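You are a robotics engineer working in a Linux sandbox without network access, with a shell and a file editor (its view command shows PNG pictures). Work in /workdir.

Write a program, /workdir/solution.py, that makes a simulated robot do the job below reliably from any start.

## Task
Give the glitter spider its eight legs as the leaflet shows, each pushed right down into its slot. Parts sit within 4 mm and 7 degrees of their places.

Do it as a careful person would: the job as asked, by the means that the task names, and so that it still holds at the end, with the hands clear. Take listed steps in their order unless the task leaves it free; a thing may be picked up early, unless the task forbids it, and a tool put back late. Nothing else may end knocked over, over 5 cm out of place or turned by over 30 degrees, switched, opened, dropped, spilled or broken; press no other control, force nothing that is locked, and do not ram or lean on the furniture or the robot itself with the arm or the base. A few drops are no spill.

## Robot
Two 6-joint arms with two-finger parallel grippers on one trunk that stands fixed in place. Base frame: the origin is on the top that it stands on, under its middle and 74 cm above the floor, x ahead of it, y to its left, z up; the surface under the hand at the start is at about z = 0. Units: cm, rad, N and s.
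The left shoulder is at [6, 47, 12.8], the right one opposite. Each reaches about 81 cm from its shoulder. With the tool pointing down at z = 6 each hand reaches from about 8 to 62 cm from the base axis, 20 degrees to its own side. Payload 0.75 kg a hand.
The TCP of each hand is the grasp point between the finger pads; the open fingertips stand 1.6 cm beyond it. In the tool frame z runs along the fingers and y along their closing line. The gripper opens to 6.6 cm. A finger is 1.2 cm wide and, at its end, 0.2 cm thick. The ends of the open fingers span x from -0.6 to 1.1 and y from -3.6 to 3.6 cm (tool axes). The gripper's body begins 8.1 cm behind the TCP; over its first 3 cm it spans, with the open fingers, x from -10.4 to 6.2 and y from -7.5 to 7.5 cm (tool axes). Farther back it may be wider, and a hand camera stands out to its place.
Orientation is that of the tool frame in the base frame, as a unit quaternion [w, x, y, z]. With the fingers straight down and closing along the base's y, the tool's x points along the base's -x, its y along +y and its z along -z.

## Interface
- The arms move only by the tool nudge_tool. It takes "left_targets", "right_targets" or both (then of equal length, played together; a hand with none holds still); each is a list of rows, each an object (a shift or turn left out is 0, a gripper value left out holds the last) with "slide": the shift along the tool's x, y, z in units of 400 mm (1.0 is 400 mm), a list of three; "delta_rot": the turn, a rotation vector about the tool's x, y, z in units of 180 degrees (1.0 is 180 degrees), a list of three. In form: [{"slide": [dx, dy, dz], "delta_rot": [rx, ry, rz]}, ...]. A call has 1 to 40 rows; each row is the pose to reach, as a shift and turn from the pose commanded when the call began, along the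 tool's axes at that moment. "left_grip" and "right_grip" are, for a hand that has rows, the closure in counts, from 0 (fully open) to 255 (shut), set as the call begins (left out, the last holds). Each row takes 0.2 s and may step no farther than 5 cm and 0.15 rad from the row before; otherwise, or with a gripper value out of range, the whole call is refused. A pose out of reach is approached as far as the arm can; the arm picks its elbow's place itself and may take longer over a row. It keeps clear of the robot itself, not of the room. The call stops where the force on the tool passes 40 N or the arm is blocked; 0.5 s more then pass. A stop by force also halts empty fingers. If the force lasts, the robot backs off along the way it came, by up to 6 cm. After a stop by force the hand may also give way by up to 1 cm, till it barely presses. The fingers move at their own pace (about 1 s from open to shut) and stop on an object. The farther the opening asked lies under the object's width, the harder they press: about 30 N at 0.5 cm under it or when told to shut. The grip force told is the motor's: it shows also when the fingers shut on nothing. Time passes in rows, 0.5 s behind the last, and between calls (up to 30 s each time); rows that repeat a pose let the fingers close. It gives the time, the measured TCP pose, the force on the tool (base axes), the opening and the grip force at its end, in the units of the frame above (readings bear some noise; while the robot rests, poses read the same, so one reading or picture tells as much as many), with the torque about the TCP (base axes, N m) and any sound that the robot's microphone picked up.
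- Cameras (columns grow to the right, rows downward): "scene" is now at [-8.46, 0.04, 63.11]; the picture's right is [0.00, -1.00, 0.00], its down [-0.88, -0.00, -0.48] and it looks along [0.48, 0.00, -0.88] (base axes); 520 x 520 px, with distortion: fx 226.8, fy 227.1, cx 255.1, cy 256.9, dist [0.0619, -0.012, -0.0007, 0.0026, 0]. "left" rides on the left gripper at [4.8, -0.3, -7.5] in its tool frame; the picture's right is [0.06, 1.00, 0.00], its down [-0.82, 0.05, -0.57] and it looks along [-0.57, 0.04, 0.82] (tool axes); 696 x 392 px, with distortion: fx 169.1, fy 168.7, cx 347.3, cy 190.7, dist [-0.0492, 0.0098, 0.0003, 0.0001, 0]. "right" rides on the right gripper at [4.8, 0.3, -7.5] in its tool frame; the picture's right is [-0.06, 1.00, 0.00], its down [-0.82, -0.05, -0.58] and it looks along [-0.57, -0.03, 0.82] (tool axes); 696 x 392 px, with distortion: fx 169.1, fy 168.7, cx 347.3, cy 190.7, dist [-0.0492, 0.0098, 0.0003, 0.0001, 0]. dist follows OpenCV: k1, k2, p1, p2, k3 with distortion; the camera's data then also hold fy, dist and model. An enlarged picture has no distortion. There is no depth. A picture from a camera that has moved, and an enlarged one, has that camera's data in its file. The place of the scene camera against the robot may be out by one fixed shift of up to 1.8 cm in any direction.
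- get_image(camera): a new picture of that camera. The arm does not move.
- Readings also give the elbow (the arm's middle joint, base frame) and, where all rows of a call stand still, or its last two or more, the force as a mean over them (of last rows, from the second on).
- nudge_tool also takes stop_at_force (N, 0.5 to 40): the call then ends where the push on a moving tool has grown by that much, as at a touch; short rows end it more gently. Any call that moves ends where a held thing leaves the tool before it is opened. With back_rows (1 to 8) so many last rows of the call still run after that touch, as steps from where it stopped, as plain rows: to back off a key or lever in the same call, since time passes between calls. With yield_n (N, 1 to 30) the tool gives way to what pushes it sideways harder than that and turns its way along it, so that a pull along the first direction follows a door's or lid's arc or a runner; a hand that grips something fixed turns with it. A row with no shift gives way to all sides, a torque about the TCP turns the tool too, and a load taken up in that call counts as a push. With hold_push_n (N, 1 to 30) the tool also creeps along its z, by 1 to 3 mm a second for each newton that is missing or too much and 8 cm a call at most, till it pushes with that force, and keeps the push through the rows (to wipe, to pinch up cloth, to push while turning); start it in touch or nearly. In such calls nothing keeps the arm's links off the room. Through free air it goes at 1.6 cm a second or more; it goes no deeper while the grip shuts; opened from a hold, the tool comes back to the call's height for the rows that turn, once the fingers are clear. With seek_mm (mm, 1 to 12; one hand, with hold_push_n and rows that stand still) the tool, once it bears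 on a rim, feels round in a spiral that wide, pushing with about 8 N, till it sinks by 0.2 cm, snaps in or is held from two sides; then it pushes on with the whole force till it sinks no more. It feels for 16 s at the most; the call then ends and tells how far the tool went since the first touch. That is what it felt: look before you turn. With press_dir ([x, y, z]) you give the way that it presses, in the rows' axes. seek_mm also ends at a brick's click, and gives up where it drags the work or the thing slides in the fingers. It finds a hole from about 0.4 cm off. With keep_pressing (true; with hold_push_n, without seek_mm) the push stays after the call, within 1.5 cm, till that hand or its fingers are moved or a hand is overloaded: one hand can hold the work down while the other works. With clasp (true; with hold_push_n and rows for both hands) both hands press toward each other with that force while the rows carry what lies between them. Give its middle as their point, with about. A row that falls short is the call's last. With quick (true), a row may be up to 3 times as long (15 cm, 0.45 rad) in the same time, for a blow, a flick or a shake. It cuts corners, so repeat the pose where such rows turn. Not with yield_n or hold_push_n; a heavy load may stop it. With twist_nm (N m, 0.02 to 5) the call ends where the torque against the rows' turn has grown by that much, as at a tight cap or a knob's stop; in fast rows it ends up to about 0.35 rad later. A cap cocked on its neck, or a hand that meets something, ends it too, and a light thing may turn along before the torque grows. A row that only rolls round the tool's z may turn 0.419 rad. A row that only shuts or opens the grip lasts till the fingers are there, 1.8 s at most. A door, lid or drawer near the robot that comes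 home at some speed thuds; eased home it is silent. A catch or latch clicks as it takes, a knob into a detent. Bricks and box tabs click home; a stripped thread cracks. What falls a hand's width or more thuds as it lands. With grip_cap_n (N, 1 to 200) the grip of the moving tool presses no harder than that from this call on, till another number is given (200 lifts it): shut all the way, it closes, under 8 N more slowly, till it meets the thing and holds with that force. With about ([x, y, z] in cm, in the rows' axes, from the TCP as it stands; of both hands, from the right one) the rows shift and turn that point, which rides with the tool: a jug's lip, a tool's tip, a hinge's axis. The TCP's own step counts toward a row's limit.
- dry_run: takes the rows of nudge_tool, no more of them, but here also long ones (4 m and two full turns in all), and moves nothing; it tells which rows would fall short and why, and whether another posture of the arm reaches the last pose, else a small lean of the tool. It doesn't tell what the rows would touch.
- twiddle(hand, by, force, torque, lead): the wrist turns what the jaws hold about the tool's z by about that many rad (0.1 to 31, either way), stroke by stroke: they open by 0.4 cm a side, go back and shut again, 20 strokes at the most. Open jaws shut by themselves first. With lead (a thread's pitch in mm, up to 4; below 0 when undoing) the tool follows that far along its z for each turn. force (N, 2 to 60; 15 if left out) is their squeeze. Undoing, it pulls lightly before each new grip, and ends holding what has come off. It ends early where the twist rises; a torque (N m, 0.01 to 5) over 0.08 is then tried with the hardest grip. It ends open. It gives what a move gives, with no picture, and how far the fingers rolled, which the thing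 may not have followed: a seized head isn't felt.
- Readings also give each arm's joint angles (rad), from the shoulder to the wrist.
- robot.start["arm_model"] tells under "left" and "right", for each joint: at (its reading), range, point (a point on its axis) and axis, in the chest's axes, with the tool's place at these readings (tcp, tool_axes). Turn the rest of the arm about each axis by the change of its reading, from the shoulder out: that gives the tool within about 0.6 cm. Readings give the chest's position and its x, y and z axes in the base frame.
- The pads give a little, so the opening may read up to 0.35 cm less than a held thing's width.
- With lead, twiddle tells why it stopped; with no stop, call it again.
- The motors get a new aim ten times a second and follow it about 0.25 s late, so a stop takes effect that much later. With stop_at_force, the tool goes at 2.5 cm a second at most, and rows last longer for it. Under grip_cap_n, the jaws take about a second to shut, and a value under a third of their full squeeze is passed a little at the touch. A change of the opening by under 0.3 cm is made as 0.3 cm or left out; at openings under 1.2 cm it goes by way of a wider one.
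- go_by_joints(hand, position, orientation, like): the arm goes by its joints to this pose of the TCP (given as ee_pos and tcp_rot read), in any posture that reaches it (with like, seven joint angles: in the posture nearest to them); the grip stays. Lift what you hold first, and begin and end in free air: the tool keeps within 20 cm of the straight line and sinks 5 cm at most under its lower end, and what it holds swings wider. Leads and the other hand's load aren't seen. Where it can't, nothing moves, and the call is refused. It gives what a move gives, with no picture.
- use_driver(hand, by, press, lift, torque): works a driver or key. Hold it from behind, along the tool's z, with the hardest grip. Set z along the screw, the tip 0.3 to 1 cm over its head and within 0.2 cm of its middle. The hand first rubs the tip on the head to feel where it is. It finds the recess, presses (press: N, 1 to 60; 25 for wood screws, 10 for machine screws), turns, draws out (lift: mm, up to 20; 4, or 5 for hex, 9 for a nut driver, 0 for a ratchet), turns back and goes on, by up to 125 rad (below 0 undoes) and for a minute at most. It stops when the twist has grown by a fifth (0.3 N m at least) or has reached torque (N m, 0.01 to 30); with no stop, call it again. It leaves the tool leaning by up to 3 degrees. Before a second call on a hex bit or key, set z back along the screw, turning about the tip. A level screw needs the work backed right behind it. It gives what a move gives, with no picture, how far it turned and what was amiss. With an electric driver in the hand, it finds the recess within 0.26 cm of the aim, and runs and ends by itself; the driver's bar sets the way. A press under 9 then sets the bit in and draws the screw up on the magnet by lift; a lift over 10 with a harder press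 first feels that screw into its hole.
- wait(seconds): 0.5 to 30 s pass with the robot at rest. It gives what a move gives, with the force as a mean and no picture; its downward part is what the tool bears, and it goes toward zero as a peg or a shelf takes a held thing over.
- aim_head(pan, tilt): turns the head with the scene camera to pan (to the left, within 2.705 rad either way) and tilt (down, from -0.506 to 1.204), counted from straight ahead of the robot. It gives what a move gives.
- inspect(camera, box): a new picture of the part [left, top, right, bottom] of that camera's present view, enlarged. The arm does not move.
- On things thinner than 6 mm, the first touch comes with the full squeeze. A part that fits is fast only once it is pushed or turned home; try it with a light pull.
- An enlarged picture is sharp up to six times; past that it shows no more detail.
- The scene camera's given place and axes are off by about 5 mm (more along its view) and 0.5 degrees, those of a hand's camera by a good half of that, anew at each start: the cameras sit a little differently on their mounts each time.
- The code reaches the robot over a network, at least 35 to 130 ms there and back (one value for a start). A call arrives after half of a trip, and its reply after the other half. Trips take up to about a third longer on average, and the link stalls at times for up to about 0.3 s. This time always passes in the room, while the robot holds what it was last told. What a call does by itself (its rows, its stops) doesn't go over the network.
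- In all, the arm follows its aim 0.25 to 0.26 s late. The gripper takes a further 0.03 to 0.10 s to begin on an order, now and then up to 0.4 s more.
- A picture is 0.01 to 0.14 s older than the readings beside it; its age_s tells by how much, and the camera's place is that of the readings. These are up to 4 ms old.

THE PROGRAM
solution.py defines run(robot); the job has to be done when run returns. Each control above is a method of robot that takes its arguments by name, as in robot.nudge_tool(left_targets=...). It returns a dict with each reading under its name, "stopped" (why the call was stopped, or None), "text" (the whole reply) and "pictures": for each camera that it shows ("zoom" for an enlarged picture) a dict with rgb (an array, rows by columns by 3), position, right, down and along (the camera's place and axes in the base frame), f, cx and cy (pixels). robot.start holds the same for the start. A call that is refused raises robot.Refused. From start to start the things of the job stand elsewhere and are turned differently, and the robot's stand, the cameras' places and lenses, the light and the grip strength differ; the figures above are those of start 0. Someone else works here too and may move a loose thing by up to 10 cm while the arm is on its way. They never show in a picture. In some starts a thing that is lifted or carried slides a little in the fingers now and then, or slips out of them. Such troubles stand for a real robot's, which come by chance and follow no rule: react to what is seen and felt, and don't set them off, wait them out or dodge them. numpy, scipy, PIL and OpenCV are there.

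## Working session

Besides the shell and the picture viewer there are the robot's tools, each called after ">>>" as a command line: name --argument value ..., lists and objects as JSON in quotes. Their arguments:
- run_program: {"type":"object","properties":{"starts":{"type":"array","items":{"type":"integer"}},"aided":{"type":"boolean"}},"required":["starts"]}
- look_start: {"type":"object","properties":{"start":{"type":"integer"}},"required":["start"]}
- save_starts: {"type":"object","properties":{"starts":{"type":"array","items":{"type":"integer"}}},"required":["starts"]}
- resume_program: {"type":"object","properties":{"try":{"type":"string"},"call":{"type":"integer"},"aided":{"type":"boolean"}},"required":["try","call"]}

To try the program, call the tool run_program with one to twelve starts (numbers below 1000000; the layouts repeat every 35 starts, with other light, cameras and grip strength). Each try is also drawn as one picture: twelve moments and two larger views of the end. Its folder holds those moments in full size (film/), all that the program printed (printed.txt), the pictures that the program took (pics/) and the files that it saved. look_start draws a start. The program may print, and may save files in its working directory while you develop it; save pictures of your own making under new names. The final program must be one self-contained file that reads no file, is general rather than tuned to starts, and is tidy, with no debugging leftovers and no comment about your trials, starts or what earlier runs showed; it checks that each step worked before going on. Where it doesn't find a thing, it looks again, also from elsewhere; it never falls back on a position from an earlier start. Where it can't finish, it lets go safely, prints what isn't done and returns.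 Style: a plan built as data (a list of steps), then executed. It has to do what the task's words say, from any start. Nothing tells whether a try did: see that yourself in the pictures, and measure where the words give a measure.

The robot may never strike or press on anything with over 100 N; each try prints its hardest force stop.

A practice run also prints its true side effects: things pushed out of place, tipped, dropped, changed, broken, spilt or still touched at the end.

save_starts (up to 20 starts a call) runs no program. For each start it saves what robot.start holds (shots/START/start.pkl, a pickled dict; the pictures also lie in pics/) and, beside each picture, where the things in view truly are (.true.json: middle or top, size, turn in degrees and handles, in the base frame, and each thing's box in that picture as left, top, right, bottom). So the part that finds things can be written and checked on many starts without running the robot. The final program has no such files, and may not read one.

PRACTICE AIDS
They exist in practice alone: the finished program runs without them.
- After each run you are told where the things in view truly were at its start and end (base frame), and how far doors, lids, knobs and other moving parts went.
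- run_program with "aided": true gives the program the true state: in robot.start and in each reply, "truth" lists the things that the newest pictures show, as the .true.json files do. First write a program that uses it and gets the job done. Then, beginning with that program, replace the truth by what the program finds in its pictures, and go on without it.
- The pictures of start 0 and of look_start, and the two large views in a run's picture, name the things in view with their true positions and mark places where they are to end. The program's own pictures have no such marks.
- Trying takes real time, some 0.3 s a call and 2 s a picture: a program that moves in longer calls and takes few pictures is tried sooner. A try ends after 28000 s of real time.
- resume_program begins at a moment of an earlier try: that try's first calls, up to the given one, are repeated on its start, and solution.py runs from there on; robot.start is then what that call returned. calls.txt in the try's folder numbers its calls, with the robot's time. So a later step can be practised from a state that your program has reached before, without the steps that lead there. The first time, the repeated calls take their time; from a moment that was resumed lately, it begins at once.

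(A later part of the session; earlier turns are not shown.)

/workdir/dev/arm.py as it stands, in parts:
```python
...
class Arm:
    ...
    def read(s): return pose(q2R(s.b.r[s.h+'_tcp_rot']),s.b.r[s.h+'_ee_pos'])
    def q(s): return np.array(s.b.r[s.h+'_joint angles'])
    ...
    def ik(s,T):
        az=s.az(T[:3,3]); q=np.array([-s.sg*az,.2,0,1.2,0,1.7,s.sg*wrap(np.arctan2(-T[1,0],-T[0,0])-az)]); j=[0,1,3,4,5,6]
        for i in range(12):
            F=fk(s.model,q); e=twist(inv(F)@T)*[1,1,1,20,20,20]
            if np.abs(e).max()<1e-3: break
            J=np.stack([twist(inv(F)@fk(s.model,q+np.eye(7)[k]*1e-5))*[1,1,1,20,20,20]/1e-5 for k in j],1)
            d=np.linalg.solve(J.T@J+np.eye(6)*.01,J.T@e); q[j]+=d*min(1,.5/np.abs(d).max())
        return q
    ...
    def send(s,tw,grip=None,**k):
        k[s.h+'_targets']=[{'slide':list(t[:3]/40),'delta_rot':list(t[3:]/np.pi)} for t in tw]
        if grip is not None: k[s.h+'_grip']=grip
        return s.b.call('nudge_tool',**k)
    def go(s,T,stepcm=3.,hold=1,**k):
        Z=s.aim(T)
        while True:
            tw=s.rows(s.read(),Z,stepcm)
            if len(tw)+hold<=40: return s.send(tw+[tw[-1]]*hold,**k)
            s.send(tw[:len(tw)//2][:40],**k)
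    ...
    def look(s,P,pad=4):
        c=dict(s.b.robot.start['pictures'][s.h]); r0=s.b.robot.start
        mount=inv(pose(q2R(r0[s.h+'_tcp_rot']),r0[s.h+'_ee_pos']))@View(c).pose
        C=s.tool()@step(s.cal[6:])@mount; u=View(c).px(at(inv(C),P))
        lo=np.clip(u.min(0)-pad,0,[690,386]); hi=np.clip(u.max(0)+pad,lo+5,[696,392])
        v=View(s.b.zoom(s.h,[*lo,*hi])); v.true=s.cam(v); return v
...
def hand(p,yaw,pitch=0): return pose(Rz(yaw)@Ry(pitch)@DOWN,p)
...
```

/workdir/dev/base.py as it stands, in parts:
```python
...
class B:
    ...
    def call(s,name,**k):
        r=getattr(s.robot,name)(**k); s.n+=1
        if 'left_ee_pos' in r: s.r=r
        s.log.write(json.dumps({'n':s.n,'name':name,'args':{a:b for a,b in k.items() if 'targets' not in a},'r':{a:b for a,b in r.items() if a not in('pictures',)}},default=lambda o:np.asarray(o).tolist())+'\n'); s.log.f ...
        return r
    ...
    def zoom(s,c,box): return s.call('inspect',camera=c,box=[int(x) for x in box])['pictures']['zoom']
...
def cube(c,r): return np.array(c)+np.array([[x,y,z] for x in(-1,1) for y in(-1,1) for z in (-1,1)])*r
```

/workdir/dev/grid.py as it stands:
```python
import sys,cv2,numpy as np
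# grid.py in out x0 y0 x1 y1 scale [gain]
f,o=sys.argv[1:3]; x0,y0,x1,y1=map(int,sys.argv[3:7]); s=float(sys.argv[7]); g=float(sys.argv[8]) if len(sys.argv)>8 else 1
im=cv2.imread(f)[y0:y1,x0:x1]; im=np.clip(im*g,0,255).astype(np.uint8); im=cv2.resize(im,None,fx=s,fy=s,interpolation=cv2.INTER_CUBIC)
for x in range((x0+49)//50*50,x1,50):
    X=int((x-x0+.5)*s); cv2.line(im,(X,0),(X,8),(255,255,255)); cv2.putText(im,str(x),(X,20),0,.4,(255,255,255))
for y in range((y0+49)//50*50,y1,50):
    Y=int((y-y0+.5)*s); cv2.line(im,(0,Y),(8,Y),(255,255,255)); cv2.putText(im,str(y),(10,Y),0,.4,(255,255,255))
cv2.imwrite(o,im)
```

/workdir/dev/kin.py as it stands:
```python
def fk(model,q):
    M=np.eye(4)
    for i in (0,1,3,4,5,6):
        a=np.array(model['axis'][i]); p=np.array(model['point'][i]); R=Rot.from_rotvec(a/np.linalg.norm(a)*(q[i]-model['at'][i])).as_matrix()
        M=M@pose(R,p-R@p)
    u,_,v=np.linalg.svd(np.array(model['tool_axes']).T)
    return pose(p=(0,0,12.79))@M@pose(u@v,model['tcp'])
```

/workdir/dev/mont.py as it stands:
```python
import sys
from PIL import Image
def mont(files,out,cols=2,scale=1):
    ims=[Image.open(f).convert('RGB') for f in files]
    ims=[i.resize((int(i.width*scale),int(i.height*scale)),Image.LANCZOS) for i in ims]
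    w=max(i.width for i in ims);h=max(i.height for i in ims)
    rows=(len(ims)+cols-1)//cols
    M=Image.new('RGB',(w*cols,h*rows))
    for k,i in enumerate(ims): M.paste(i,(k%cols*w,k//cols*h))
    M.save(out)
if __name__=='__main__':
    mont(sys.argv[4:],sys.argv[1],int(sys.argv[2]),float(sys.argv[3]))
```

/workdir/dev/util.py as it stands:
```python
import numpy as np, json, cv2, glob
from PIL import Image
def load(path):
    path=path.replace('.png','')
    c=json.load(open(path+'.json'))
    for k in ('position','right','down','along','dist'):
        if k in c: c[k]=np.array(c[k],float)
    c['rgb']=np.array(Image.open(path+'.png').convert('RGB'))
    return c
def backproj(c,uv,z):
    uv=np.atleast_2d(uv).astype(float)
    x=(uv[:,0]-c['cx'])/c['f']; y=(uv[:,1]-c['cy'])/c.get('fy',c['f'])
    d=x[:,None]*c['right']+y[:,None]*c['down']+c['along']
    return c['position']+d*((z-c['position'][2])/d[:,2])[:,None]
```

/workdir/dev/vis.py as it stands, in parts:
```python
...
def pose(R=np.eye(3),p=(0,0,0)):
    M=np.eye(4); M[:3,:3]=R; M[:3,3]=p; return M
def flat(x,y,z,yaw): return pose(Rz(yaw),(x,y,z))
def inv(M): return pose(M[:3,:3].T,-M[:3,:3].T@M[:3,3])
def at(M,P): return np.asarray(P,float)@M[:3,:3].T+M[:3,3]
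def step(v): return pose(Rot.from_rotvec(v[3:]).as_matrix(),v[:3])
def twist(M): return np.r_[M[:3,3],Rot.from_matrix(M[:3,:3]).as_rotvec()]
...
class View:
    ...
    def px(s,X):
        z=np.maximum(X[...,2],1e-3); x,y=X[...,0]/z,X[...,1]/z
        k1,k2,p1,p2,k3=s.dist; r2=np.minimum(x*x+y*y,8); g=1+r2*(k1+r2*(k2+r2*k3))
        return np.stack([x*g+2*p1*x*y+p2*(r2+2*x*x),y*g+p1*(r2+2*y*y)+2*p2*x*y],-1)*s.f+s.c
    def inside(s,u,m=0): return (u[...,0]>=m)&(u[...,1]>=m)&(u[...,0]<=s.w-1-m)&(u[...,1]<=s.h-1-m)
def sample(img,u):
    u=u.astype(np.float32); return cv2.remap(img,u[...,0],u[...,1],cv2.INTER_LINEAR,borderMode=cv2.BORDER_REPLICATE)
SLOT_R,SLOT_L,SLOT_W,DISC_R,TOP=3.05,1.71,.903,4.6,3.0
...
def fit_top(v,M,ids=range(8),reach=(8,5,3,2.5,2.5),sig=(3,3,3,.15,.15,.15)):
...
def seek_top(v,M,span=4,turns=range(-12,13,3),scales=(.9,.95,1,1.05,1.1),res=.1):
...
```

```bash
cd /workdir; head -c 1500 runs/007_start0/printed.txt; P=runs/007_start0/pics; ls $P/*.png | xargs -n1 basename | tr '\n' ' '; python3 dev/mont.py /tmp/a.png 3 0.75 $(ls $P/*.png | sed -n 12,32p)
```

```text
left [ 0.29  0.26  0.09 -0.99 -2.45 -0.87] [-0.31  0.05  0.03] [-0.65 -0.36  0.    0.    0.   -0.  ]
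right [-0.2  -0.41 -0.36  1.73 -1.83  4.48] [ 0.03 -0.14 -0.03] [-0.25 -0.44  0.    0.    0.    0.01]
   settle [-4.97 -2.77  5.96  0.88 -1.04 -0.11]
   settle [-1.06  1.39 -0.3  -0.39  0.11  0.13]
   settle [-0.46  0.45 -1.08 -0.13  0.04  0.03]
   settle [ 0.49 -0.23 -1.17 -0.12  0.05 -0.13]
   settle [ 1.22  0.12 -1.23 -0.38  0.27 -0.13]
   settle [ 1.78 -0.63 -1.36 -0.07  0.45  0.13]
clock: 81.9
left_ee_pos: [25.24, 34.26, 25.76]
left_tcp_rot: [-0.024, -0.003, 1.0, -0.004]
left_wrist_force: [-0.7, -0.4, -0.4]
left_mean force: [0.4, -0.02, 0.19]
left_moment: [0.01, -0.02, 0.0]
left_width: 1.47
left_gripper_force: 0.0
left_joint angles: [0.557, -0.394, 0.0, 1.869, 0.033, 1.707, 0.567]
left_elbow: [0.89, 50.2, 42.81]
right_ee_pos: [19.31, -24.82, 6.28]
right_tcp_rot: [0.018, 0.59
[ 0.13  0.12 -0.27 -0.    0.    0.  ] [0.8, -0.7, -2.9] 0.71 None
[ 0.07  0.07  0.03 -0.    0.   -0.  ] [0.7, 0.3, -3.3] 0.71 None
[ 0.03  0.04 -0.05  0.   -0.   -0.  ] [0.6, 0.7, -2.0] 0.71 None
[-0.08 -0.02 -0.05 -0.   -0.    0.  ] [1.4, -0.2, -2.3] 0.71 None
   settle [-0.79 -0.16  4.91  0.69 -0.37 -0.12]
   settle [-0.65  0.1  -0.47 -0.04 -0.   -0.24]
   settle [-0.28  0.29 -0.69 -0.13  0.08 -0.15]
   settle [ 0.04  0.17 -0.72  0.03  0.25  0.01]
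   settle [ 0.14  0.19 -0.82  0.03  0.25  0.01]
   settle [ 0.1   0.42 -0.87 -0.25 -0.09  0.58]
clock: 120.7
left_ee_pos: [25.0, 34.18, 26.55]
left_tcp_ro000_left.png 000_right.png 000_scene.png 004_zoom.png 006_zoom.png 009_zoom.png 012_zoom.png 016_zoom.png 019_zoom.png 021_zoom.png 024_zoom.png 035_zoom.png 045_zoom.png 053_zoom.png 062_zoom.png 063_right.png 065_zoom.png 074_right.png 075_zoom.png 076_zoom.png 077_scene.png 078_zoom.png 081_zoom.png 082_zoom.png 084_zoom.png 085_zoom.png 087_zoom.png 088_zoom.png 101_zoom.png 104_zoom.png 117_zoom.png 126_zoom.png 135_zoom.png 144_zoom.png 145_left.png 147_zoom.png 155_left.png 156_zoom.png 157_zoom.png 158_scene.png 159_zoom.png 161_zoom.png 162_zoom.png 164_zoom.png 165_zoom.png 167_zoom.png 168_zoom.png 181_zoom.png 183_zoom.png 
```

View /tmp/a.png

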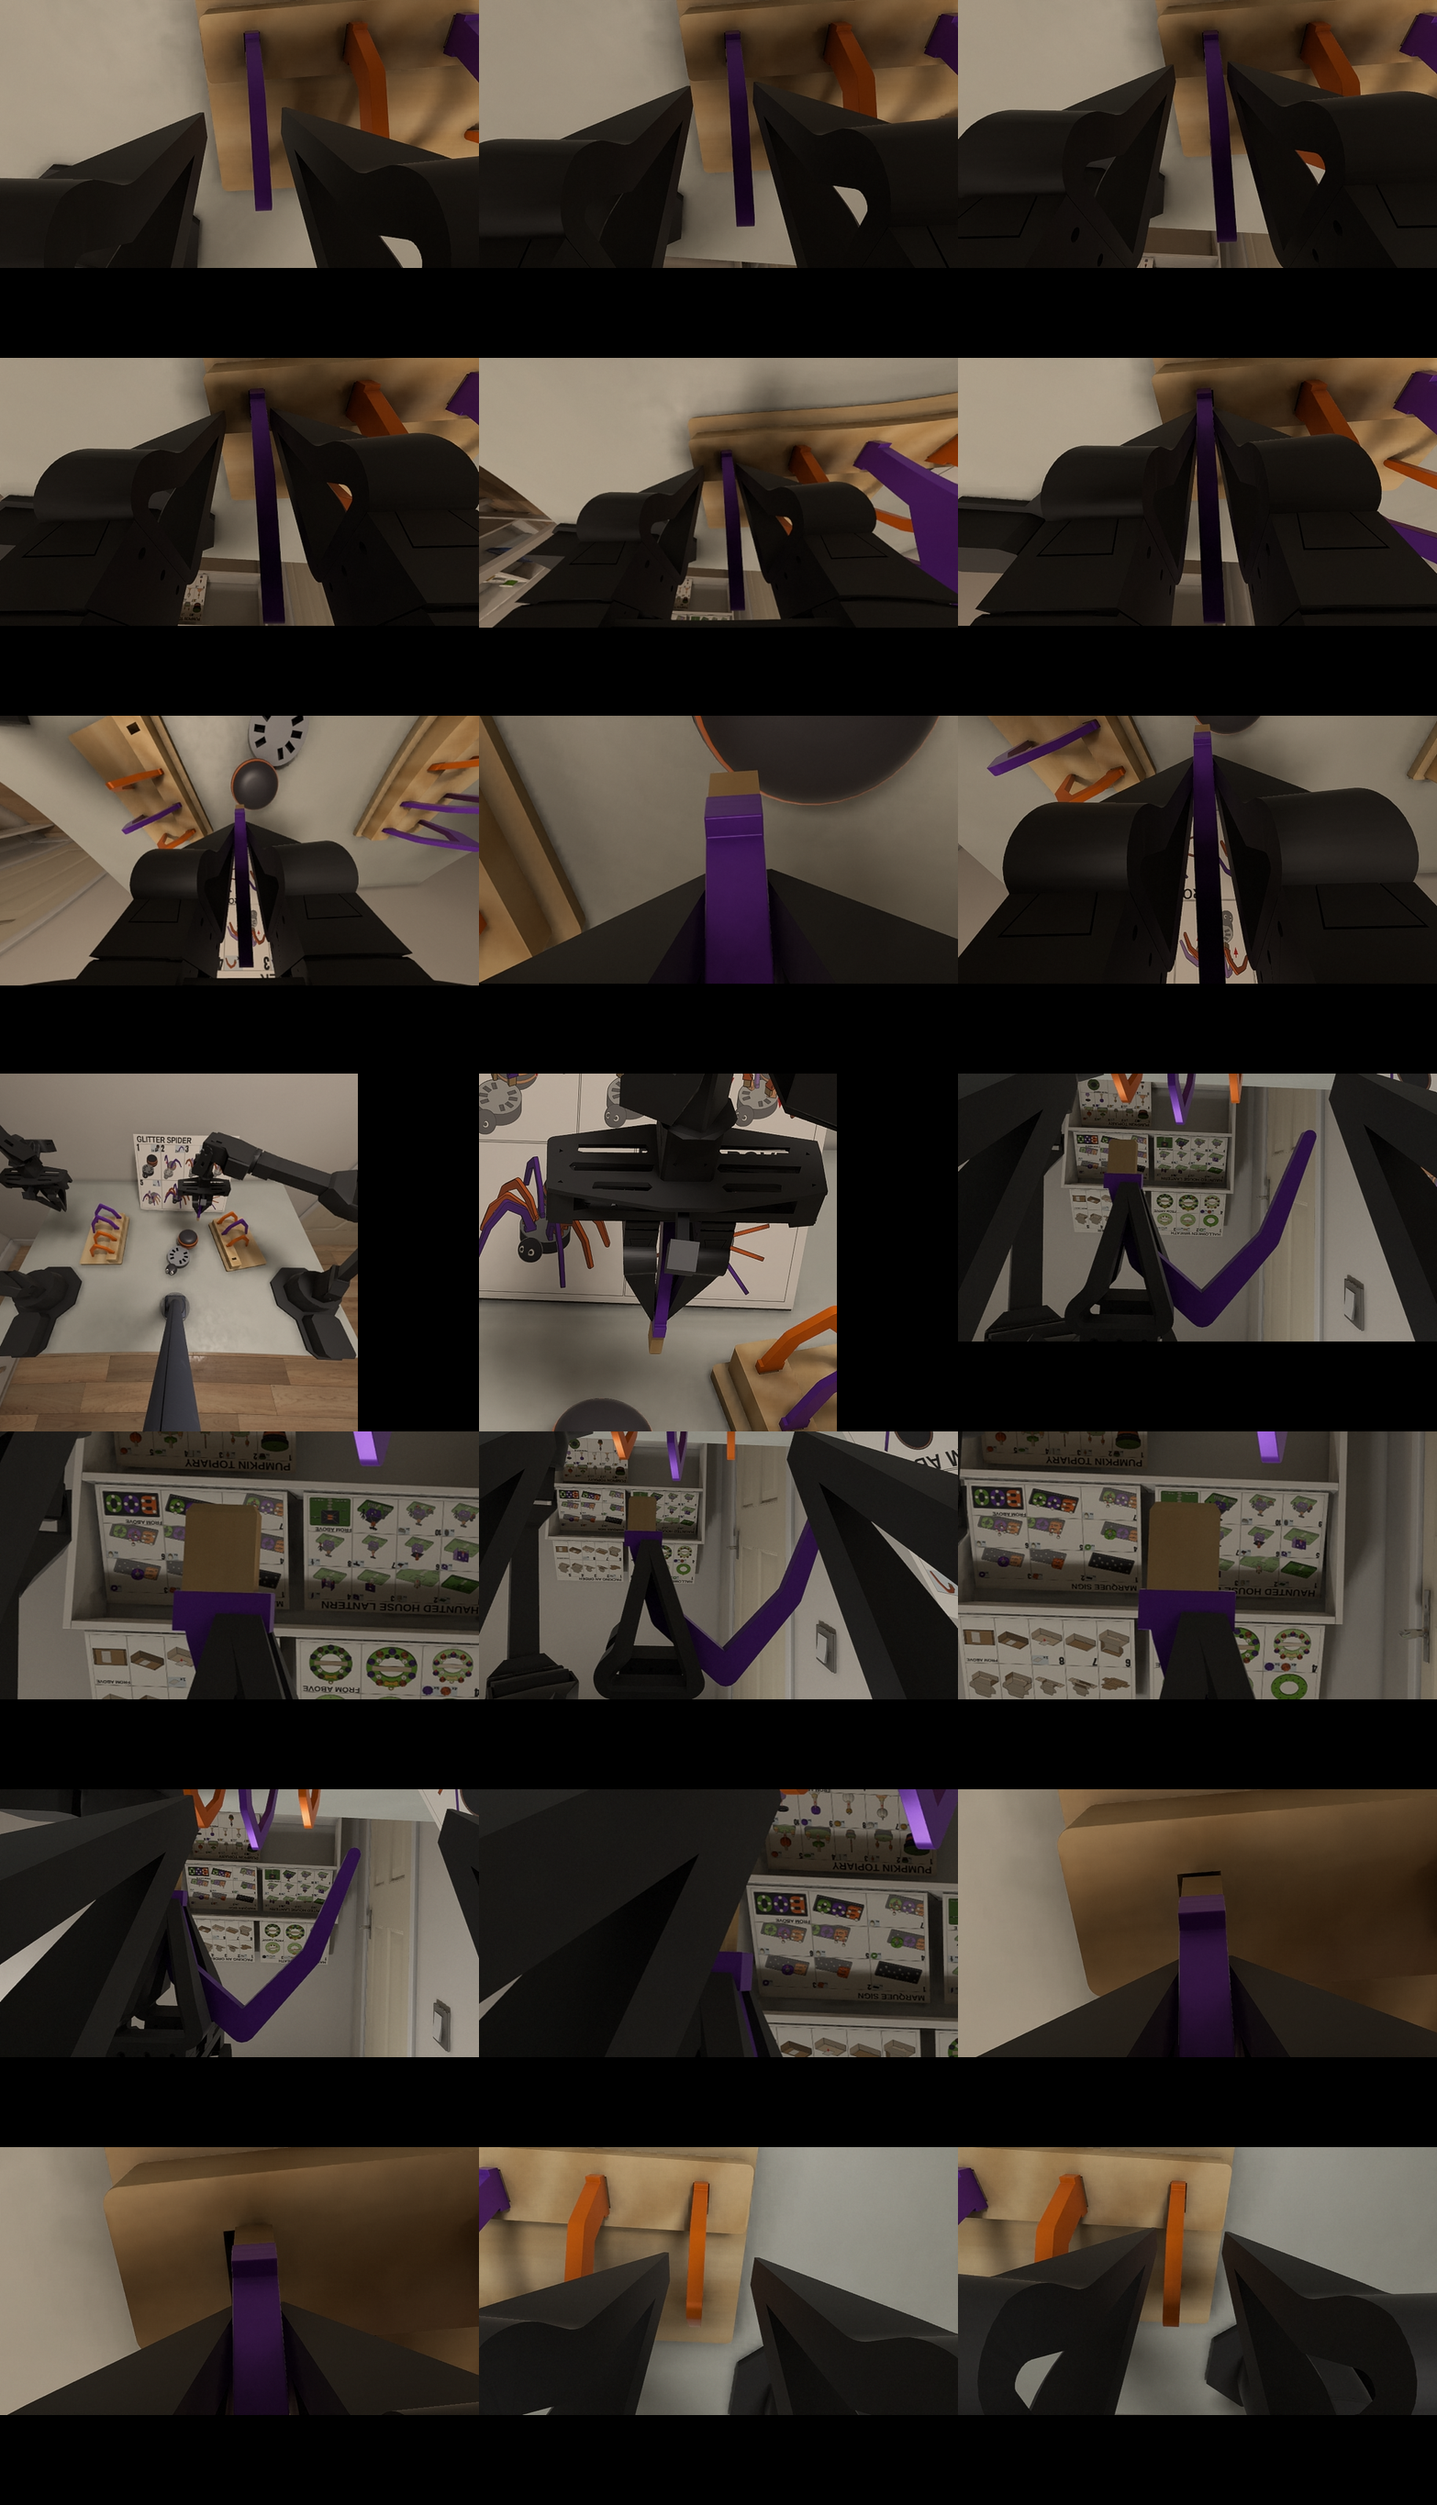

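```bash
cd /workdir; P=runs/007_start0/pics; python3 dev/grid.py $P/081_zoom.png /tmp/1.png 180 60 560 392 2 2; python3 dev/grid.py $P/161_zoom.png /tmp/2.png 150 60 530 392 2 1.6;  python3 dev/mont.py /tmp/a.png 2 1 /tmp/1.png /tmp/2.png
```

```text
(no output)
```

View /tmp/a.png

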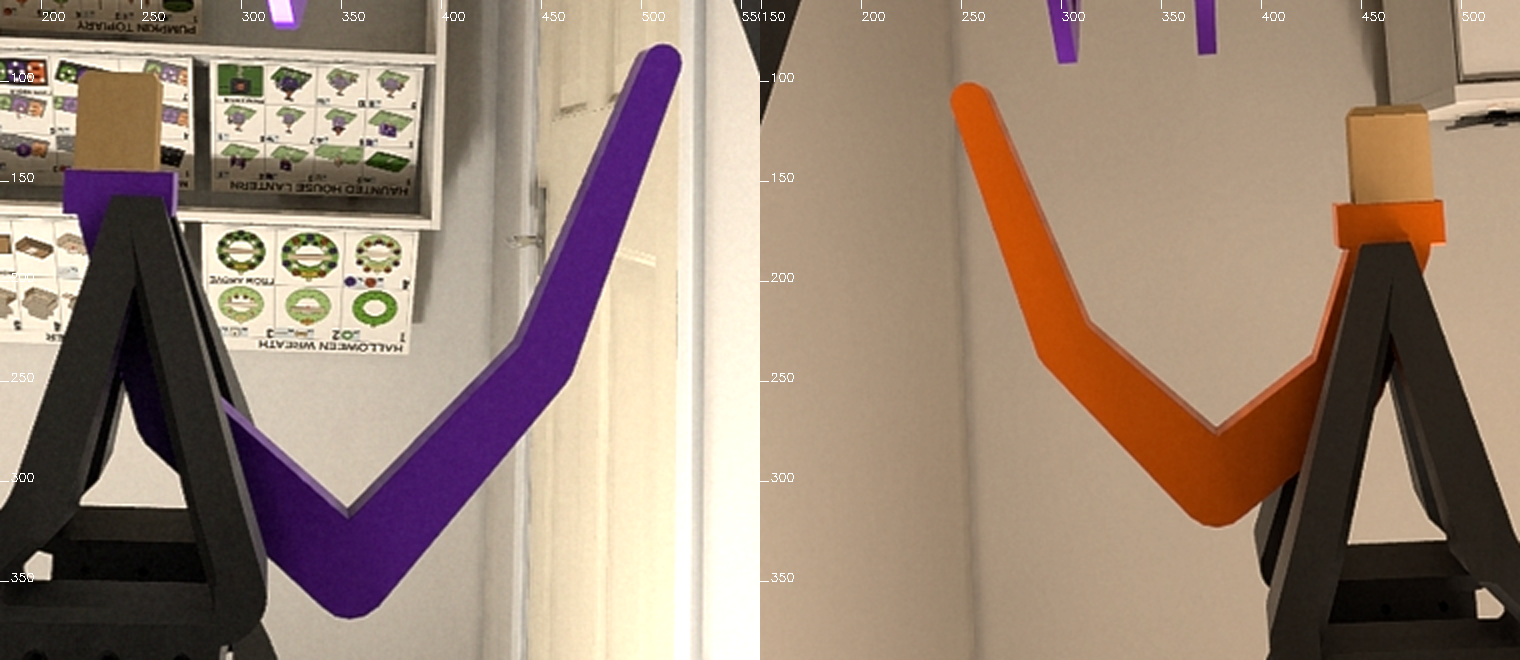

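```bash
cd /workdir
sed -i "s/'args':{a:b for a,b in k.items() if 'targets' not in a}/'args':{a:(b[-1] if 'targets' in a else b) for a,b in k.items()}/" dev/base.py
cat > dev/e4.py <<'E'
def run(robot):
    b=B(robot); tr=robot.start['truth']
    bd=[t for t in tr if 'body' in t['name']][0]
    a=(bd['yaw']-90)*D; T=np.r_[np.array(bd['centre'][:2])+2.1*np.array([np.cos(a),np.sin(a)]),TOP]; MB=flat(*T,a)
    L,R=Arm(b,'left'),Arm(b,'right'); out=[]
    park=lambda a:a.go(hand([26,34*a.sg,26],0))
    park(R)
    for A in (L,R):
        C=A.read() if A is L else C
        G=hand(T+[0,3*A.sg,9],90*D*A.sg); A.go(G,grip=200,hold=2)
        q0=A.ik(G); C=fk(A.model,q0); x=0
        seq=[.003]*6+[-.003]*12+[.003]*12+[-.001]*8+[-.01]*3+[.01,-.01,.02,-.02,.005,.005,-.005,-.005]
        for d in seq:
            x+=d; N=fk(A.model,q0+x*np.array([1,1,0,1,2,2,2])); A.send([twist(inv(C)@N)]); C=N
            o=dict(h=A.h,x=x,q=A.q(),q0=q0,qi=A.ik(A.read()),f=b.r[A.h+'_wrist_force'])
            if A is L:
                v=A.look(cube(T,np.array([5,5,0.]))); M,m=seek_top(v,inv(v.true)@MB); M,n,e=fit_top(v,M,reach=(12,8,5,3,2.5,2.5))
                o['qt']=A.ik(MB@inv(M)@inv(v.pose)@A.read())
            out.append(o)
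        b.call('wait',seconds=3); out.append(dict(h=A.h,x=x,q=A.q(),q0=q0,qi=A.ik(A.read()),f=b.r[A.h+'_wrist_force']))
        A.go(hand(T+[0,3*A.sg,20],90*D*A.sg)); park(A)
    pickle.dump(out,open('hys.pkl','wb'))
E
cat dev/base.py dev/vis.py dev/kin.py dev/arm.py dev/e4.py > solution.py
```

```text
(no output)
```

>>> run_program --starts '[13]' --aided true

```text
start 13: the program ran to its end; ended at 124 s after 156 calls; force stops 0; side effects: none; picture: runs/008_start13/film.png
truly, at the start (base frame, cm): spider body middle [27.0, -0.1, 3.4], turned -19.0 degrees; long spider leg middle [23.9, -24.1, 7.0], turned -87.0 degrees; short spider leg middle [29.9, -22.6, 5.9], turned -87.0 degrees; long spider leg middle [35.9, -23.5, 7.0], turned -87.0 degrees; short spider leg middle [41.8, -22.0, 5.9], turned -87.0 degrees; short spider leg middle [23.5, 28.7, 5.9], turned 81.0 degrees; short spider leg middle [29.4, 27.8, 5.9], turned 81.0 degrees; long spider leg middle [35.5, 28.1, 7.0], turned 81.0 degrees; long spider leg middle [41.4, 27.1, 7.0], turned 81.0 degrees; spider parts board middle [32.5, 28.4, 2.1], turned -99.0 degrees; spider fittings board middle [32.9, -23.6, 2.1], turned -87.0 degrees; spider leaflet middle [62.4, 2.0, 13.3], turned -89.0 degrees
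truly, at the end (base frame, cm): spider body middle [33.4, -0.2, 3.4], turned -31.0 degrees; long spider leg middle [23.9, -24.1, 7.0], turned -87.0 degrees; short spider leg middle [29.9, -22.6, 5.9], turned -87.0 degrees; long spider leg middle [35.9, -23.5, 7.0], turned -87.0 degrees; short spider leg middle [41.8, -22.0, 5.9], turned -87.0 degrees; short spider leg middle [23.5, 28.7, 5.9], turned 81.0 degrees; short spider leg middle [29.4, 27.8, 5.9], turned 81.0 degrees; long spider leg middle [35.5, 28.1, 7.0], turned 81.0 degrees; long spider leg middle [41.4, 27.1, 7.0], turned 81.0 degrees; spider parts board middle [32.5, 28.4, 2.1], turned -99.0 degrees; spider fittings board middle [32.9, -23.6, 2.1], turned -87.0 degrees
```

```bash
cd /workdir; P=runs/008_start13/pics; python3 dev/mont.py /tmp/a.png 4 0.5 $(ls $P/*zoom.png | sed -n '1p;2p;25p;49p'); python3 -c "import matplotlib; print(matplotlib.__version__)"; cat > dev/a5.py <<'E'
import pickle,numpy as np
np.set_printoptions(precision=1,suppress=True,linewidth=170)
out=pickle.load(open('runs/008_start13/hys.pkl','rb'))
j=[0,1,3,4,5,6]
for o in out:
    if o['h']=='right' or True:
        print(o['h'][0],'%5.0f'%(o['x']*1000),((o['qi']-o['q0'])*1000)[j],np.array(o['f']))
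E
python3 dev/a5.py | head -50; python3 dev/a5.py | tail -12
```

```text
l     3 [-2.6 -8.1 10.3 -5.2 -4.5 -1.9] [-0.3  0.5  0.2]
l     6 [ 2.4  1.2  6.5 -4.6 13.4 11.4] [-2.   3.2 -0.6]
l     9 [ 2.4  2.   5.5  7.4 11.1 10. ] [-0.2 -0.2  1.4]
l    12 [ 6.7 11.7  4.3 14.  23.7 22.1] [-1.   2.9  0.7]
l    15 [12.7 12.3  6.4 13.9 25.3 28.2] [-0.7  1.4 -0.2]
l    18 [17.1 15.9  9.9 20.3 33.  33.2] [-1.   1.3 -0.6]
l    15 [16.6 19.3  7.8 21.4 29.1 32.5] [ 0.  -2.3  0.7]
l    12 [16.  19.4  7.3 15.3 25.4 32.6] [-0.9  0.4  0.7]
l     9 [14.4 19.5  6.9 11.2 16.6 21.6] [-0.7  0.   0. ]
l     6 [ 9.5 18.8  3.6  5.7  7.6 17.3] [ 0.6 -0.7 -0.2]
l     3 [ 7.7 19.3  2.4  0.7  1.7 13.3] [ 1.1 -2.6 -0.2]
l     0 [ 5.3 18.6 -0.1 -9.1  2.3  9.2] [ 0.2 -0.3 -0.6]
l    -3 [  1.1  17.9  -2.1 -11.   -5.2  -4.6] [-0.4  0.7 -2. ]
l    -6 [ -0.7  17.4  -6.5 -17.9 -12.6  -5.5] [ 0.8 -2.9 -0.2]
l    -9 [ -2.3  14.2  -3.4 -25.3 -20.5  -6. ] [-0.9 -0.6 -0.8]
l   -12 [ -6.1  11.9 -10.7 -31.3 -21.7 -19.1] [ 0.8 -1.7 -1.4]
l   -15 [ -8.3   8.9 -12.2 -38.1 -29.6 -20.3] [ 0.8 -1.4 -1.5]
l   -18 [-11.7   1.7 -16.2 -44.2 -41.9 -32.9] [ 0.3 -3.  -0.5]
l   -15 [-12.4   1.1 -11.6 -43.  -42.  -28. ] [ 1.3 -3.1  0. ]
l   -12 [-12.    0.2 -10.8 -37.5 -26.9 -22.9] [-0.4 -0.2 -0.6]
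l    -9 [-12.1   0.1 -11.4 -28.3 -18.9 -22.9] [ 0.1 -1.1 -0.2]
l    -6 [-10.6   0.8 -12.9 -21.5 -16.1 -10.9] [ 0.7 -1.7  0.7]
l    -3 [ -5.6   0.2 -11.8 -18.   -7.2  -6.4] [-0.6  2.1  0.1]
l    -0 [ -3.6   1.3  -9.8 -10.   -0.6  -5.3] [-0.7  2.   0.2]
l     3 [ 0.9  2.2 -9.  -8.5  1.5 -0.9] [0.6 0.4 1.7]
l     6 [ 2.   8.3 -6.  -0.4 12.9 13.4] [-0.7  2.4  0. ]
l     9 [ 4.   9.  -0.5  7.8 16.4 14.4] [-0.5  1.4  0.4]
l    12 [ 9.   9.9 -0.4  9.4 19.  19.2] [1.  0.1 0.8]
l    15 [10.9 16.5  3.7 15.4 27.5 30.4] [ 0.1  1.3 -0.2]
l    18 [13.5 17.9 10.3 23.9 29.1 33.4] [ 0.  -0.8  0.6]
l    17 [13.4 18.8 10.  26.2 34.  33. ] [-1.3  3.5  0.6]
l    16 [13.6 19.  10.1 26.5 29.3 31.8] [1.  0.2 0.5]
l    15 [14.4 19.  10.  24.7 30.  34.2] [-2.2  3.  -0.3]
l    14 [14.4 19.2 10.2 16.8 26.5 32.3] [-0.3  3.  -0.9]
l    13 [13.6 19.7  7.4 18.6 28.1 31.2] [-1.7  3.9 -1.5]
l    12 [14.6 17.8  5.  16.2 26.8 26.9] [-1.9  3.7 -0.7]
l    11 [14.5 20.2  1.4 10.9 25.8 26. ] [-0.5  1.4  0.1]
l    10 [13.8 20.9  0.8 12.3 18.8 25.1] [ 1.  -2.6  0.9]
l    -0 [ 4.9 20.8 -0.3 -6.5  1.3  5.7] [-0.4 -1.4 -1.2]
l   -10 [ -4.4  12.1  -3.2 -26.  -20.6 -12.3] [ 0.8 -0.6 -2. ]
l   -20 [-13.9   4.2 -19.8 -47.4 -37.5 -29.2] [ 0.2  0.1 -1.7]
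l   -10 [ -9.2   1.9 -13.  -33.8 -27.6 -19.1] [ 2.1 -4.   0.6]
l   -20 [-12.2  -1.5 -12.9 -47.6 -45.  -30.1] [ 0.8 -2.5 -1. ]
l    -0 [ -3.9  -3.6  -2.2 -12.1  -8.9  -2.5] [ 0.6 -1.1  0.2]
l   -20 [-16.4  -3.7  -7.4 -44.1 -45.4 -34.6] [ 0.6 -1.  -1.4]
l   -15 [-15.8  -5.2  -7.5 -39.1 -41.3 -27.7] [ 0.5  0.2 -1.3]
l   -10 [-10.5  -5.1  -8.7 -33.  -23.1 -23.5] [ 0.1  1.3 -0.7]
l   -15 [-11.   -4.4 -10.5 -39.1 -32.7 -24.6] [ 1.1 -1.8 -0.5]
l   -20 [-15.6  -3.7 -12.8 -42.8 -42.7 -37. ] [ 0.2 -1.4 -1. ]
l   -20 [-16.   -6.3 -11.9 -44.1 -44.8 -37.2] [ 1.3 -0.3 -1.3]
r    -0 [ 2.9 29.2  0.1 -3.3  3.7  6.5] [ 0.2 -0.6 -0.5]
r   -10 [ -1.5  18.8  -8.2 -24.6 -12.8  -1.9] [ 0.2 -1.1 -2. ]
r   -20 [-14.   11.1 -20.6 -43.  -29.5 -28.9] [-0.3  0.1 -0.8]
r   -10 [-13.8  11.3 -21.9 -27.  -18.7 -23.7] [1.2 3.5 0.3]
r   -20 [-13.3   5.  -20.2 -46.8 -35.1 -28.7] [ 1.3  2.5 -0.2]
r    -0 [ -3.    6.7 -15.4 -11.7  -0.1  -3.5] [ 0.3 -0.4  1.2]
r   -20 [-15.1   5.5 -12.8 -43.7 -39.8 -23.9] [-0.4  0.3 -1.9]
r   -15 [-15.5   5.3 -14.1 -40.5 -28.7 -23.9] [-0.8 -0.7 -1.7]
r   -10 [-14.6   5.8 -16.5 -32.9 -10.3 -16.3] [-0.8 -2.4 -0.9]
r   -15 [-15.2   5.6 -16.  -35.4 -30.9 -17.6] [0.7 1.5 0.2]
r   -20 [-15.3   3.5 -16.7 -44.2 -36.  -27.1] [ 0.3 -0.7 -1.2]
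r   -20 [-16.    3.5 -20.2 -46.1 -38.2 -27.3] [0.6 1.9 0. ]Traceback (most recent call last):
  File "<string>", line 1, in <module>
    import matplotlib; print(matplotlib.__version__)
    ^^^^^^^^^^^^^^^^^
ModuleNotFoundError: No module named 'matplotlib'
```

View /tmp/a.png

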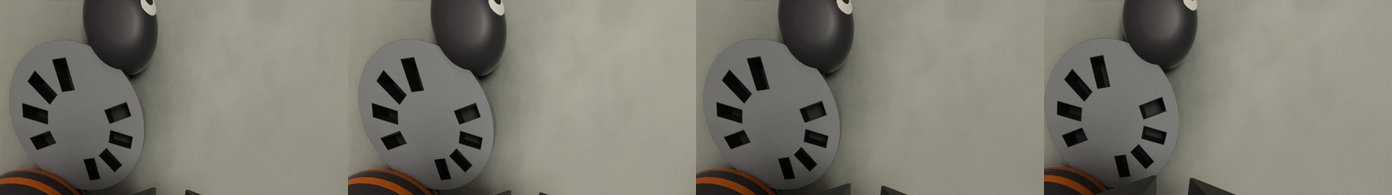

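```bash
cd /workdir; cat > dev/a6.py <<'E'
from util import *
for f in ('base','vis','kin','arm'): exec(open(f'dev/{f}.py').read())
np.set_printoptions(precision=1,suppress=True,linewidth=170)
a=(-31-90)*D; MB=flat(33.4+2.1*np.cos(a),-.2+2.1*np.sin(a),3,a)
prev=None
for f in sorted(glob.glob('runs/008_start13/pics/*zoom.png'))[:40]:
    v=View(load(f)); M,m=seek_top(v,inv(v.pose)@MB,scales=(1,)); M,n,e=fit_top(v,M,reach=(12,8,5,3,2.5,2.5))
    K=pose(p=(0,-2,9)); Ct=MB@inv(M)
    p=at(v.pose,[0,-2,11]); pt=at(Ct,[0,-2,11])
    if prev is not None: print(n,(p-prev[0])*10,(pt-prev[1])*10,(pt-p)*10)
    prev=p,pt
E
python3 dev/a6.py
```

```text
253 [-3.6  2.2 -3.3] [-4.   1.9 -3.7] [-4.8 -5.5  5.9]
252 [-2.1 -1.6  0. ] [-2.  -1.7  0. ] [-4.7 -5.7  5.9]
252 [-4.7  1.2 -4.7] [-4.7  1.2 -4.7] [-4.7 -5.7  5.9]
253 [-2.9 -0.4 -0.9] [-3.1 -0.3 -1. ] [-4.9 -5.6  5.8]
249 [-4.3  1.7 -2.7] [-4.4  1.3 -2.7] [-5.  -6.   5.9]
251 [ 0.5 -1.6 -1.1] [ 0.5 -1.3 -0.9] [-4.9 -5.7  6. ]
253 [ 2.  -1.2  0.1] [ 2.1 -0.9 -0.2] [-4.8 -5.4  5.7]
251 [ 2.3 -0.3 -0.1] [ 2.3 -0.4  0.1] [-4.8 -5.6  5.9]
251 [ 4.6 -1.1  1.4] [ 4.9 -0.9  1.3] [-4.4 -5.4  5.8]
251 [ 2.6 -0.4 -0.1] [ 2.4 -0.6  0. ] [-4.7 -5.6  5.9]
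254 [3.3 0.2 1.2] [3.4 0.5 1.1] [-4.6 -5.3  5.9]
253 [ 2.7 -1.2  0.6] [ 2.9 -1.1  0.8] [-4.3 -5.2  6.1]
250 [ 3.9 -1.3  2. ] [ 3.8 -1.6  2.1] [-4.4 -5.4  6.2]
253 [ 2.9 -0.1  0.8] [2.9 0.  0.8] [-4.4 -5.3  6.1]
252 [ 3.7 -0.7  3.5] [ 3.9 -0.6  3.6] [-4.2 -5.2  6.2]
255 [ 3.4 -0.8  1.7] [ 3.4 -0.7  1.9] [-4.2 -5.1  6.4]
254 [ 4.7 -2.   5.2] [ 4.9 -1.9  5.3] [-4.1 -5.   6.5]
253 [-1.3  1.1 -1.1] [-1.3  1.2 -1.3] [-4.1 -4.9  6.3]
254 [-2.7  2.1  0.2] [-2.6  1.9  0.1] [-4.  -5.2  6.3]
248 [-2.   0.8 -0.1] [-2.3  0.7  0. ] [-4.3 -5.3  6.4]
250 [-2.4 -1.  -0.1] [-2.3 -1.   0. ] [-4.2 -5.3  6.5]
253 [-3.8  0.6 -0.1] [-4.2  0.8 -0.3] [-4.6 -5.1  6.4]
253 [-3.1  0.9 -0.8] [-3.1  0.7 -1. ] [-4.5 -5.3  6.2]
253 [-3.1 -0.2 -0.9] [-3.  -0.3 -1. ] [-4.4 -5.4  6. ]
252 [-3.8  2.3 -4.4] [-4.   2.2 -4.2] [-4.6 -5.6  6.2]
253 [-3.3  0.8 -1.9] [-3.3  0.7 -2. ] [-4.7 -5.7  6.1]
252 [-3.  -0.  -0.9] [-3.  -0.1 -1. ] [-4.7 -5.8  5.9]
251 [-3.4  1.4 -3.6] [-3.4  1.4 -3.8] [-4.8 -5.7  5.7]
252 [-4.3  0.6 -2.9] [-4.1  0.7 -2.7] [-4.6 -5.6  5.9]
251 [-0.   1.1 -0. ] [-0.4  0.9 -0.4] [-5.  -5.8  5.5]
250 [ 0.2 -1.2 -0.2] [ 0.4 -1.2 -0.1] [-4.8 -5.8  5.6]
251 [-0.1  0.2 -0. ] [-0.1  0.3  0. ] [-4.8 -5.8  5.7]
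252 [ 1.8  0.1 -0.1] [ 1.8  0.2 -0.1] [-4.8 -5.6  5.7]
249 [ 0.2 -0.5  0.8] [ 0.2 -0.5  0.9] [-4.8 -5.7  5.8]
252 [ 0.3 -1.1  0.9] [ 0.4 -0.9  1.1] [-4.6 -5.5  6. ]
252 [2.  0.3 0.1] [ 1.7 -0.1 -0. ] [-4.9 -5.9  5.9]
251 [ 0.5 -2.   0.1] [ 0.6 -1.8 -0. ] [-4.8 -5.6  5.8]
249 [10.  -0.6 -0. ] [10.1 -0.5 -0. ] [-4.7 -5.4  5.8]
255 [10.6 -1.9  5.4] [11.  -1.8  5.7] [-4.4 -5.3  6.2]
```

```bash
cd /workdir
cat > dev/leg.py <<'E'
THICK=.8
def tint(rgb,kind):
    r,g,b=rgb[...,0],rgb[...,1],rgb[...,2]
    if kind=='long': return np.clip(((b-g)/(b+g+12)-.10)/.12,0,1)*np.clip(((r-g)/(r+g+12))/.06,0,1)
    return np.clip(((r-g)/(r+g+12)-.24)/.08,0,1)
def hidden(V,eye,P):
    """True where the prism with profile V lies between the eye and the points P (leg frame)."""
    d=P-eye; dy=np.where(np.abs(d[:,1])<1e-9,1e-9,d[:,1]); h=THICK/2-.01
    a,b=(-h-eye[1])/dy,(h-eye[1])/dy; lo=np.maximum(np.minimum(a,b),0); hi=np.minimum(np.maximum(a,b),1-.06/np.linalg.norm(d,axis=1))
    e=np.roll(V,-1,0)-V; w=V-eye[[0,2]]; den=d[:,[0]]*e[:,1]-d[:,[2]]*e[:,0]; den=np.where(np.abs(den)<1e-12,1e-12,den)
    t=(w[:,0]*e[:,1]-w[:,1]*e[:,0])/den; s=(w[:,0]*d[:,[2]]-w[:,1]*d[:,[0]])/den; cross=(s>=0)&(s<1)
    return (lo<hi)&((cross&(t>lo[:,None])&(t<hi[:,None])).any(1)|((cross&(t>hi[:,None])).sum(1)%2==1))
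def leg_edges(V,eye,gap=.25):
    """rows: i, j, fraction, y, along-thickness flag, outline flag"""
    n=len(V); e=np.roll(V,-1,0)-V; N=np.c_[e[:,1],-e[:,0]]; ln=np.linalg.norm(e,axis=1); N=N/ln[:,None]
    face=((eye[[0,2]]-V)*N).sum(1)>0; rows=[]
    for i in range(n):
        for y in (-THICK/2,THICK/2):
            side=eye[1]*np.sign(y)>THICK/2
            if side!=face[i] and ln[i]>.2:
                m=max(1,int(ln[i]/(gap/2 if max(V[i,1],V[(i+1)%n,1])<1.2 else gap))); rows+=[(i,(i+1)%n,f,y,0,1) for f in (np.arange(m)+.5)/m*(1-.16/ln[i])+.08/ln[i]]
        if face[i]!=face[i-1] or (face[i] and N[i]@N[i-1]<.6): rows+=[(i,i,0,y,1,face[i]!=face[i-1]) for y in np.linspace(-.3,.3,7)]
    return np.array(rows,float),N
def leg_points(V,rows):
    i,j=rows[:,0].astype(int),rows[:,1].astype(int); p=V[i]+(V[j]-V[i])*rows[:,[2]]
    return np.c_[p[:,0],rows[:,3],p[:,1]]
def leg_measure(v,M,V,kind,L,tab):
    eye=inv(M)[:3,3]; rows,N=leg_edges(V,eye); P=leg_points(V,rows); u=v.px(at(M,P))
    keep=~hidden(V,eye,P)&v.inside(u,L+3)&(at(M,P)[:,2]>2)&(tab|(P[:,2]>.03)); rows,P,u=rows[keep],P[keep],u[keep]
    if not len(P): return rows,u,u,np.zeros(0,bool)
    i=rows[:,0].astype(int); c=rows[:,4]>0
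    T=np.where(c[:,None],[0,1,0],np.c_[-N[i,1],0*i,N[i,0]]); O=np.where(c[:,None],N[i]+N[i-1],N[i]); O=np.c_[O[:,0],np.sign(P[:,1])*~c,O[:,1]]
    t=v.px(at(M,P+.01*T))-u; t/=np.linalg.norm(t,axis=1)[:,None]+1e-12
    n=np.c_[-t[:,1],t[:,0]]; n*=np.where((n*(v.px(at(M,P+.01*O))-u)).sum(1)<0,-1,1)[:,None]
    s=np.arange(-L-2.5,L+2.51,.25); pr=sum(sample(v.rgb,(u+k*t)[:,None]+s[None,:,None]*n[:,None]) for k in (-1,0,1))/3
    d=np.linalg.norm(pr[:,12:-8]-pr[:,8:-12],axis=2); m=tint(pr,kind); a,b=m[:,:-20],m[:,20:]; s=s[10:-10]
    body=(rows[:,5]>0)&(P[:,2]>.03); seam=np.abs(P[:,2])<.03; low=P[:,2]<-.03
    gate=np.where(body[:,None],a*(1-b),np.where(seam[:,None],np.abs(a-b),np.where(low[:,None],(1-a)*(1-b),a*b)))
    sc=d*gate*np.exp(-(s/L)**2*.7); k=sc.argmax(1); r=np.arange(len(k)); top=d[r,k]
    w=np.maximum(d-.4*top[:,None],0)*(np.abs(s[None]-s[k][:,None])<1.4)+1e-9; off=(w*s).sum(1)/w.sum(1)
    ok=(gate[r,k]>.4)&(top>np.where(body,6,5))&(body|seam|(L<5))
    return rows,u+off[:,None]*n,n,ok
def fit_leg(views,M,V,kind,reach=(12,8,5,3,2.5),sig=(2,2,2,.15,.15,.15),tab=False):
    M0=M.copy(); W=np.diag(1/np.array(sig)**2)
    for L in reach:
        ms=[leg_measure(v,M,V,kind,L,tab) for v in views]; Ps=[leg_points(V,m[0]) for m in ms]; ok=np.concatenate([m[3] for m in ms])
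        res=lambda M:np.concatenate([((q-v.px(at(M,P)))*n).sum(1) for v,P,(_,q,n,_) in zip(views,Ps,ms)])
        for it in range(4):
            r=res(M); J=np.stack([(r-res(M@step(e*1e-4)))/1e-4 for e in np.eye(6)],1)
            w=ok/(1+(r/(L/(2+1.5*it)))**2)/.7**2
            M=M@step(np.linalg.solve(J.T@(J*w[:,None])+W,J.T@(w*r)-W@twist(inv(M0)@M)))
    return M,int((ok&(np.abs(r)<1)).sum()),len(r),float(np.median(np.abs(r[ok]))) if ok.any() else 9
E
cat > dev/draw.py <<'E'
def draw_leg(v,M,V,kind,L=3,tab=False,s=2,gain=1.5,im=None):
    if im is None: im=cv2.resize(np.clip(v.rgb*gain,0,255).astype(np.uint8),None,fx=s,fy=s,interpolation=cv2.INTER_CUBIC)
    rows,q,n,ok=leg_measure(v,M,V,kind,L,tab)
    if len(rows):
      u=v.px(at(M,leg_points(V,rows)))
      for a,b,o in zip(u,q,ok):
        good=o and np.linalg.norm(a-b)<1
        cv2.circle(im,tuple(np.int32((a+.5)*s-.5)),1,(0,255,0) if good else (255,255,0) if o else (255,0,0),-1)
    return im
def tile(ims,out,cols=2):
    h=max(i.shape[0] for i in ims); w=max(i.shape[1] for i in ims); M=np.zeros((h*((len(ims)+cols-1)//cols),w*cols,3),np.uint8)
    for k,i in enumerate(ims): M[k//cols*h:k//cols*h+i.shape[0],k%cols*w:k%cols*w+i.shape[1]]=i
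    Image.fromarray(M).save(out)
E
cat > dev/a7.py <<'E'
from util import *
for f in ('base','vis','kin','arm','leg','draw'): exec(open(f'dev/{f}.py').read())
np.set_printoptions(precision=2,suppress=True,linewidth=170)
# back-project clicked near-face points to the leg plane; pose from known corner points
def solve(f,off,pts,known,y):
    v=View(load(f)); uv=(np.array(pts,float)+.5)/2-.5+off
    MI=hand([30,8*(-1 if y>0 else 1),20],0)@inv(hand([.6,0,2.4],0)); M0=inv(v.pose)@MI
    K=np.array([[a,y,b] for a,b in known.values()])
    r=least_squares(lambda x:np.r_[(v.px(at(M0@step(x),K))-uv[list(known)]).ravel(),x/[2,2,2,.03,.1,.03]*.5],np.zeros(6)); M=M0@step(r.x); print(r.x,r.cost)
    E=inv(M); d=np.c_[(uv-v.c)/v.f,np.ones(len(uv))]@E[:3,:3].T; P=E[:3,3]+d*((y-E[1,3])/d[:,1])[:,None]; print(P[:,[0,2]].round(2).tolist())
solve('runs/007_start0/pics/081_zoom',[180,60],[(64,171),(172,174),(63,213),(77,82),(155,85),(86,71),(147,74),(78,214),(146,443),(222,408),(349,518),(523,347),(647,52),(663,44),(682,64),(572,375),(378,604),(349,618),(320,604)],{0:(-1.05,0),1:(1.05,0),13:(11.15,-3),17:(4.9,8.5)},.4)
solve('runs/007_start0/pics/161_zoom',[150-380,60],[(1444,201),(1337,205),(1446,241),(1347,122),(1428,119),(1430,243),(1349,248),(1320,361),(1218,434),(1085,326),(985,95),(967,83),(951,103),(1039,356),(1192,514),(1217,526),(1243,516)],{0:(-1.05,0),1:(1.05,0),11:(8.8,-3),15:(3.85,6.3)},-.4)
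E
python3 dev/a7.py
```

```text
[-0.65  0.72  1.34 -0.02  0.07 -0.04] 0.7173414272762435
[[-1.07, 0.0], [1.08, -0.0], [-1.04, 0.83], [-0.91, -1.79], [0.65, -1.79], [-0.74, -2.02], [0.48, -2.0], [-0.74, 0.85], [0.82, 5.25], [2.27, 4.56], [4.84, 6.63], [8.26, 3.27], [10.8, -2.82], [11.14, -3.0], [11.55, -2.6], [9.26, 3.8], [5.45, 8.24], [4.9, 8.5], [4.32, 8.24]]
[-2.33 -0.49 -0.22 -0.   -0.04  0.14] 4.501410122429402
[[-1.1, -0.0], [1.07, -0.02], [-1.08, 0.81], [0.75, -1.72], [-0.91, -1.7], [-0.75, 0.83], [0.89, 0.87], [1.62, 3.11], [3.77, 4.5], [6.42, 2.26], [8.41, -2.68], [8.79, -2.96], [9.16, -2.55], [7.4, 2.84], [4.37, 6.05], [3.88, 6.29], [3.35, 6.11]]
```

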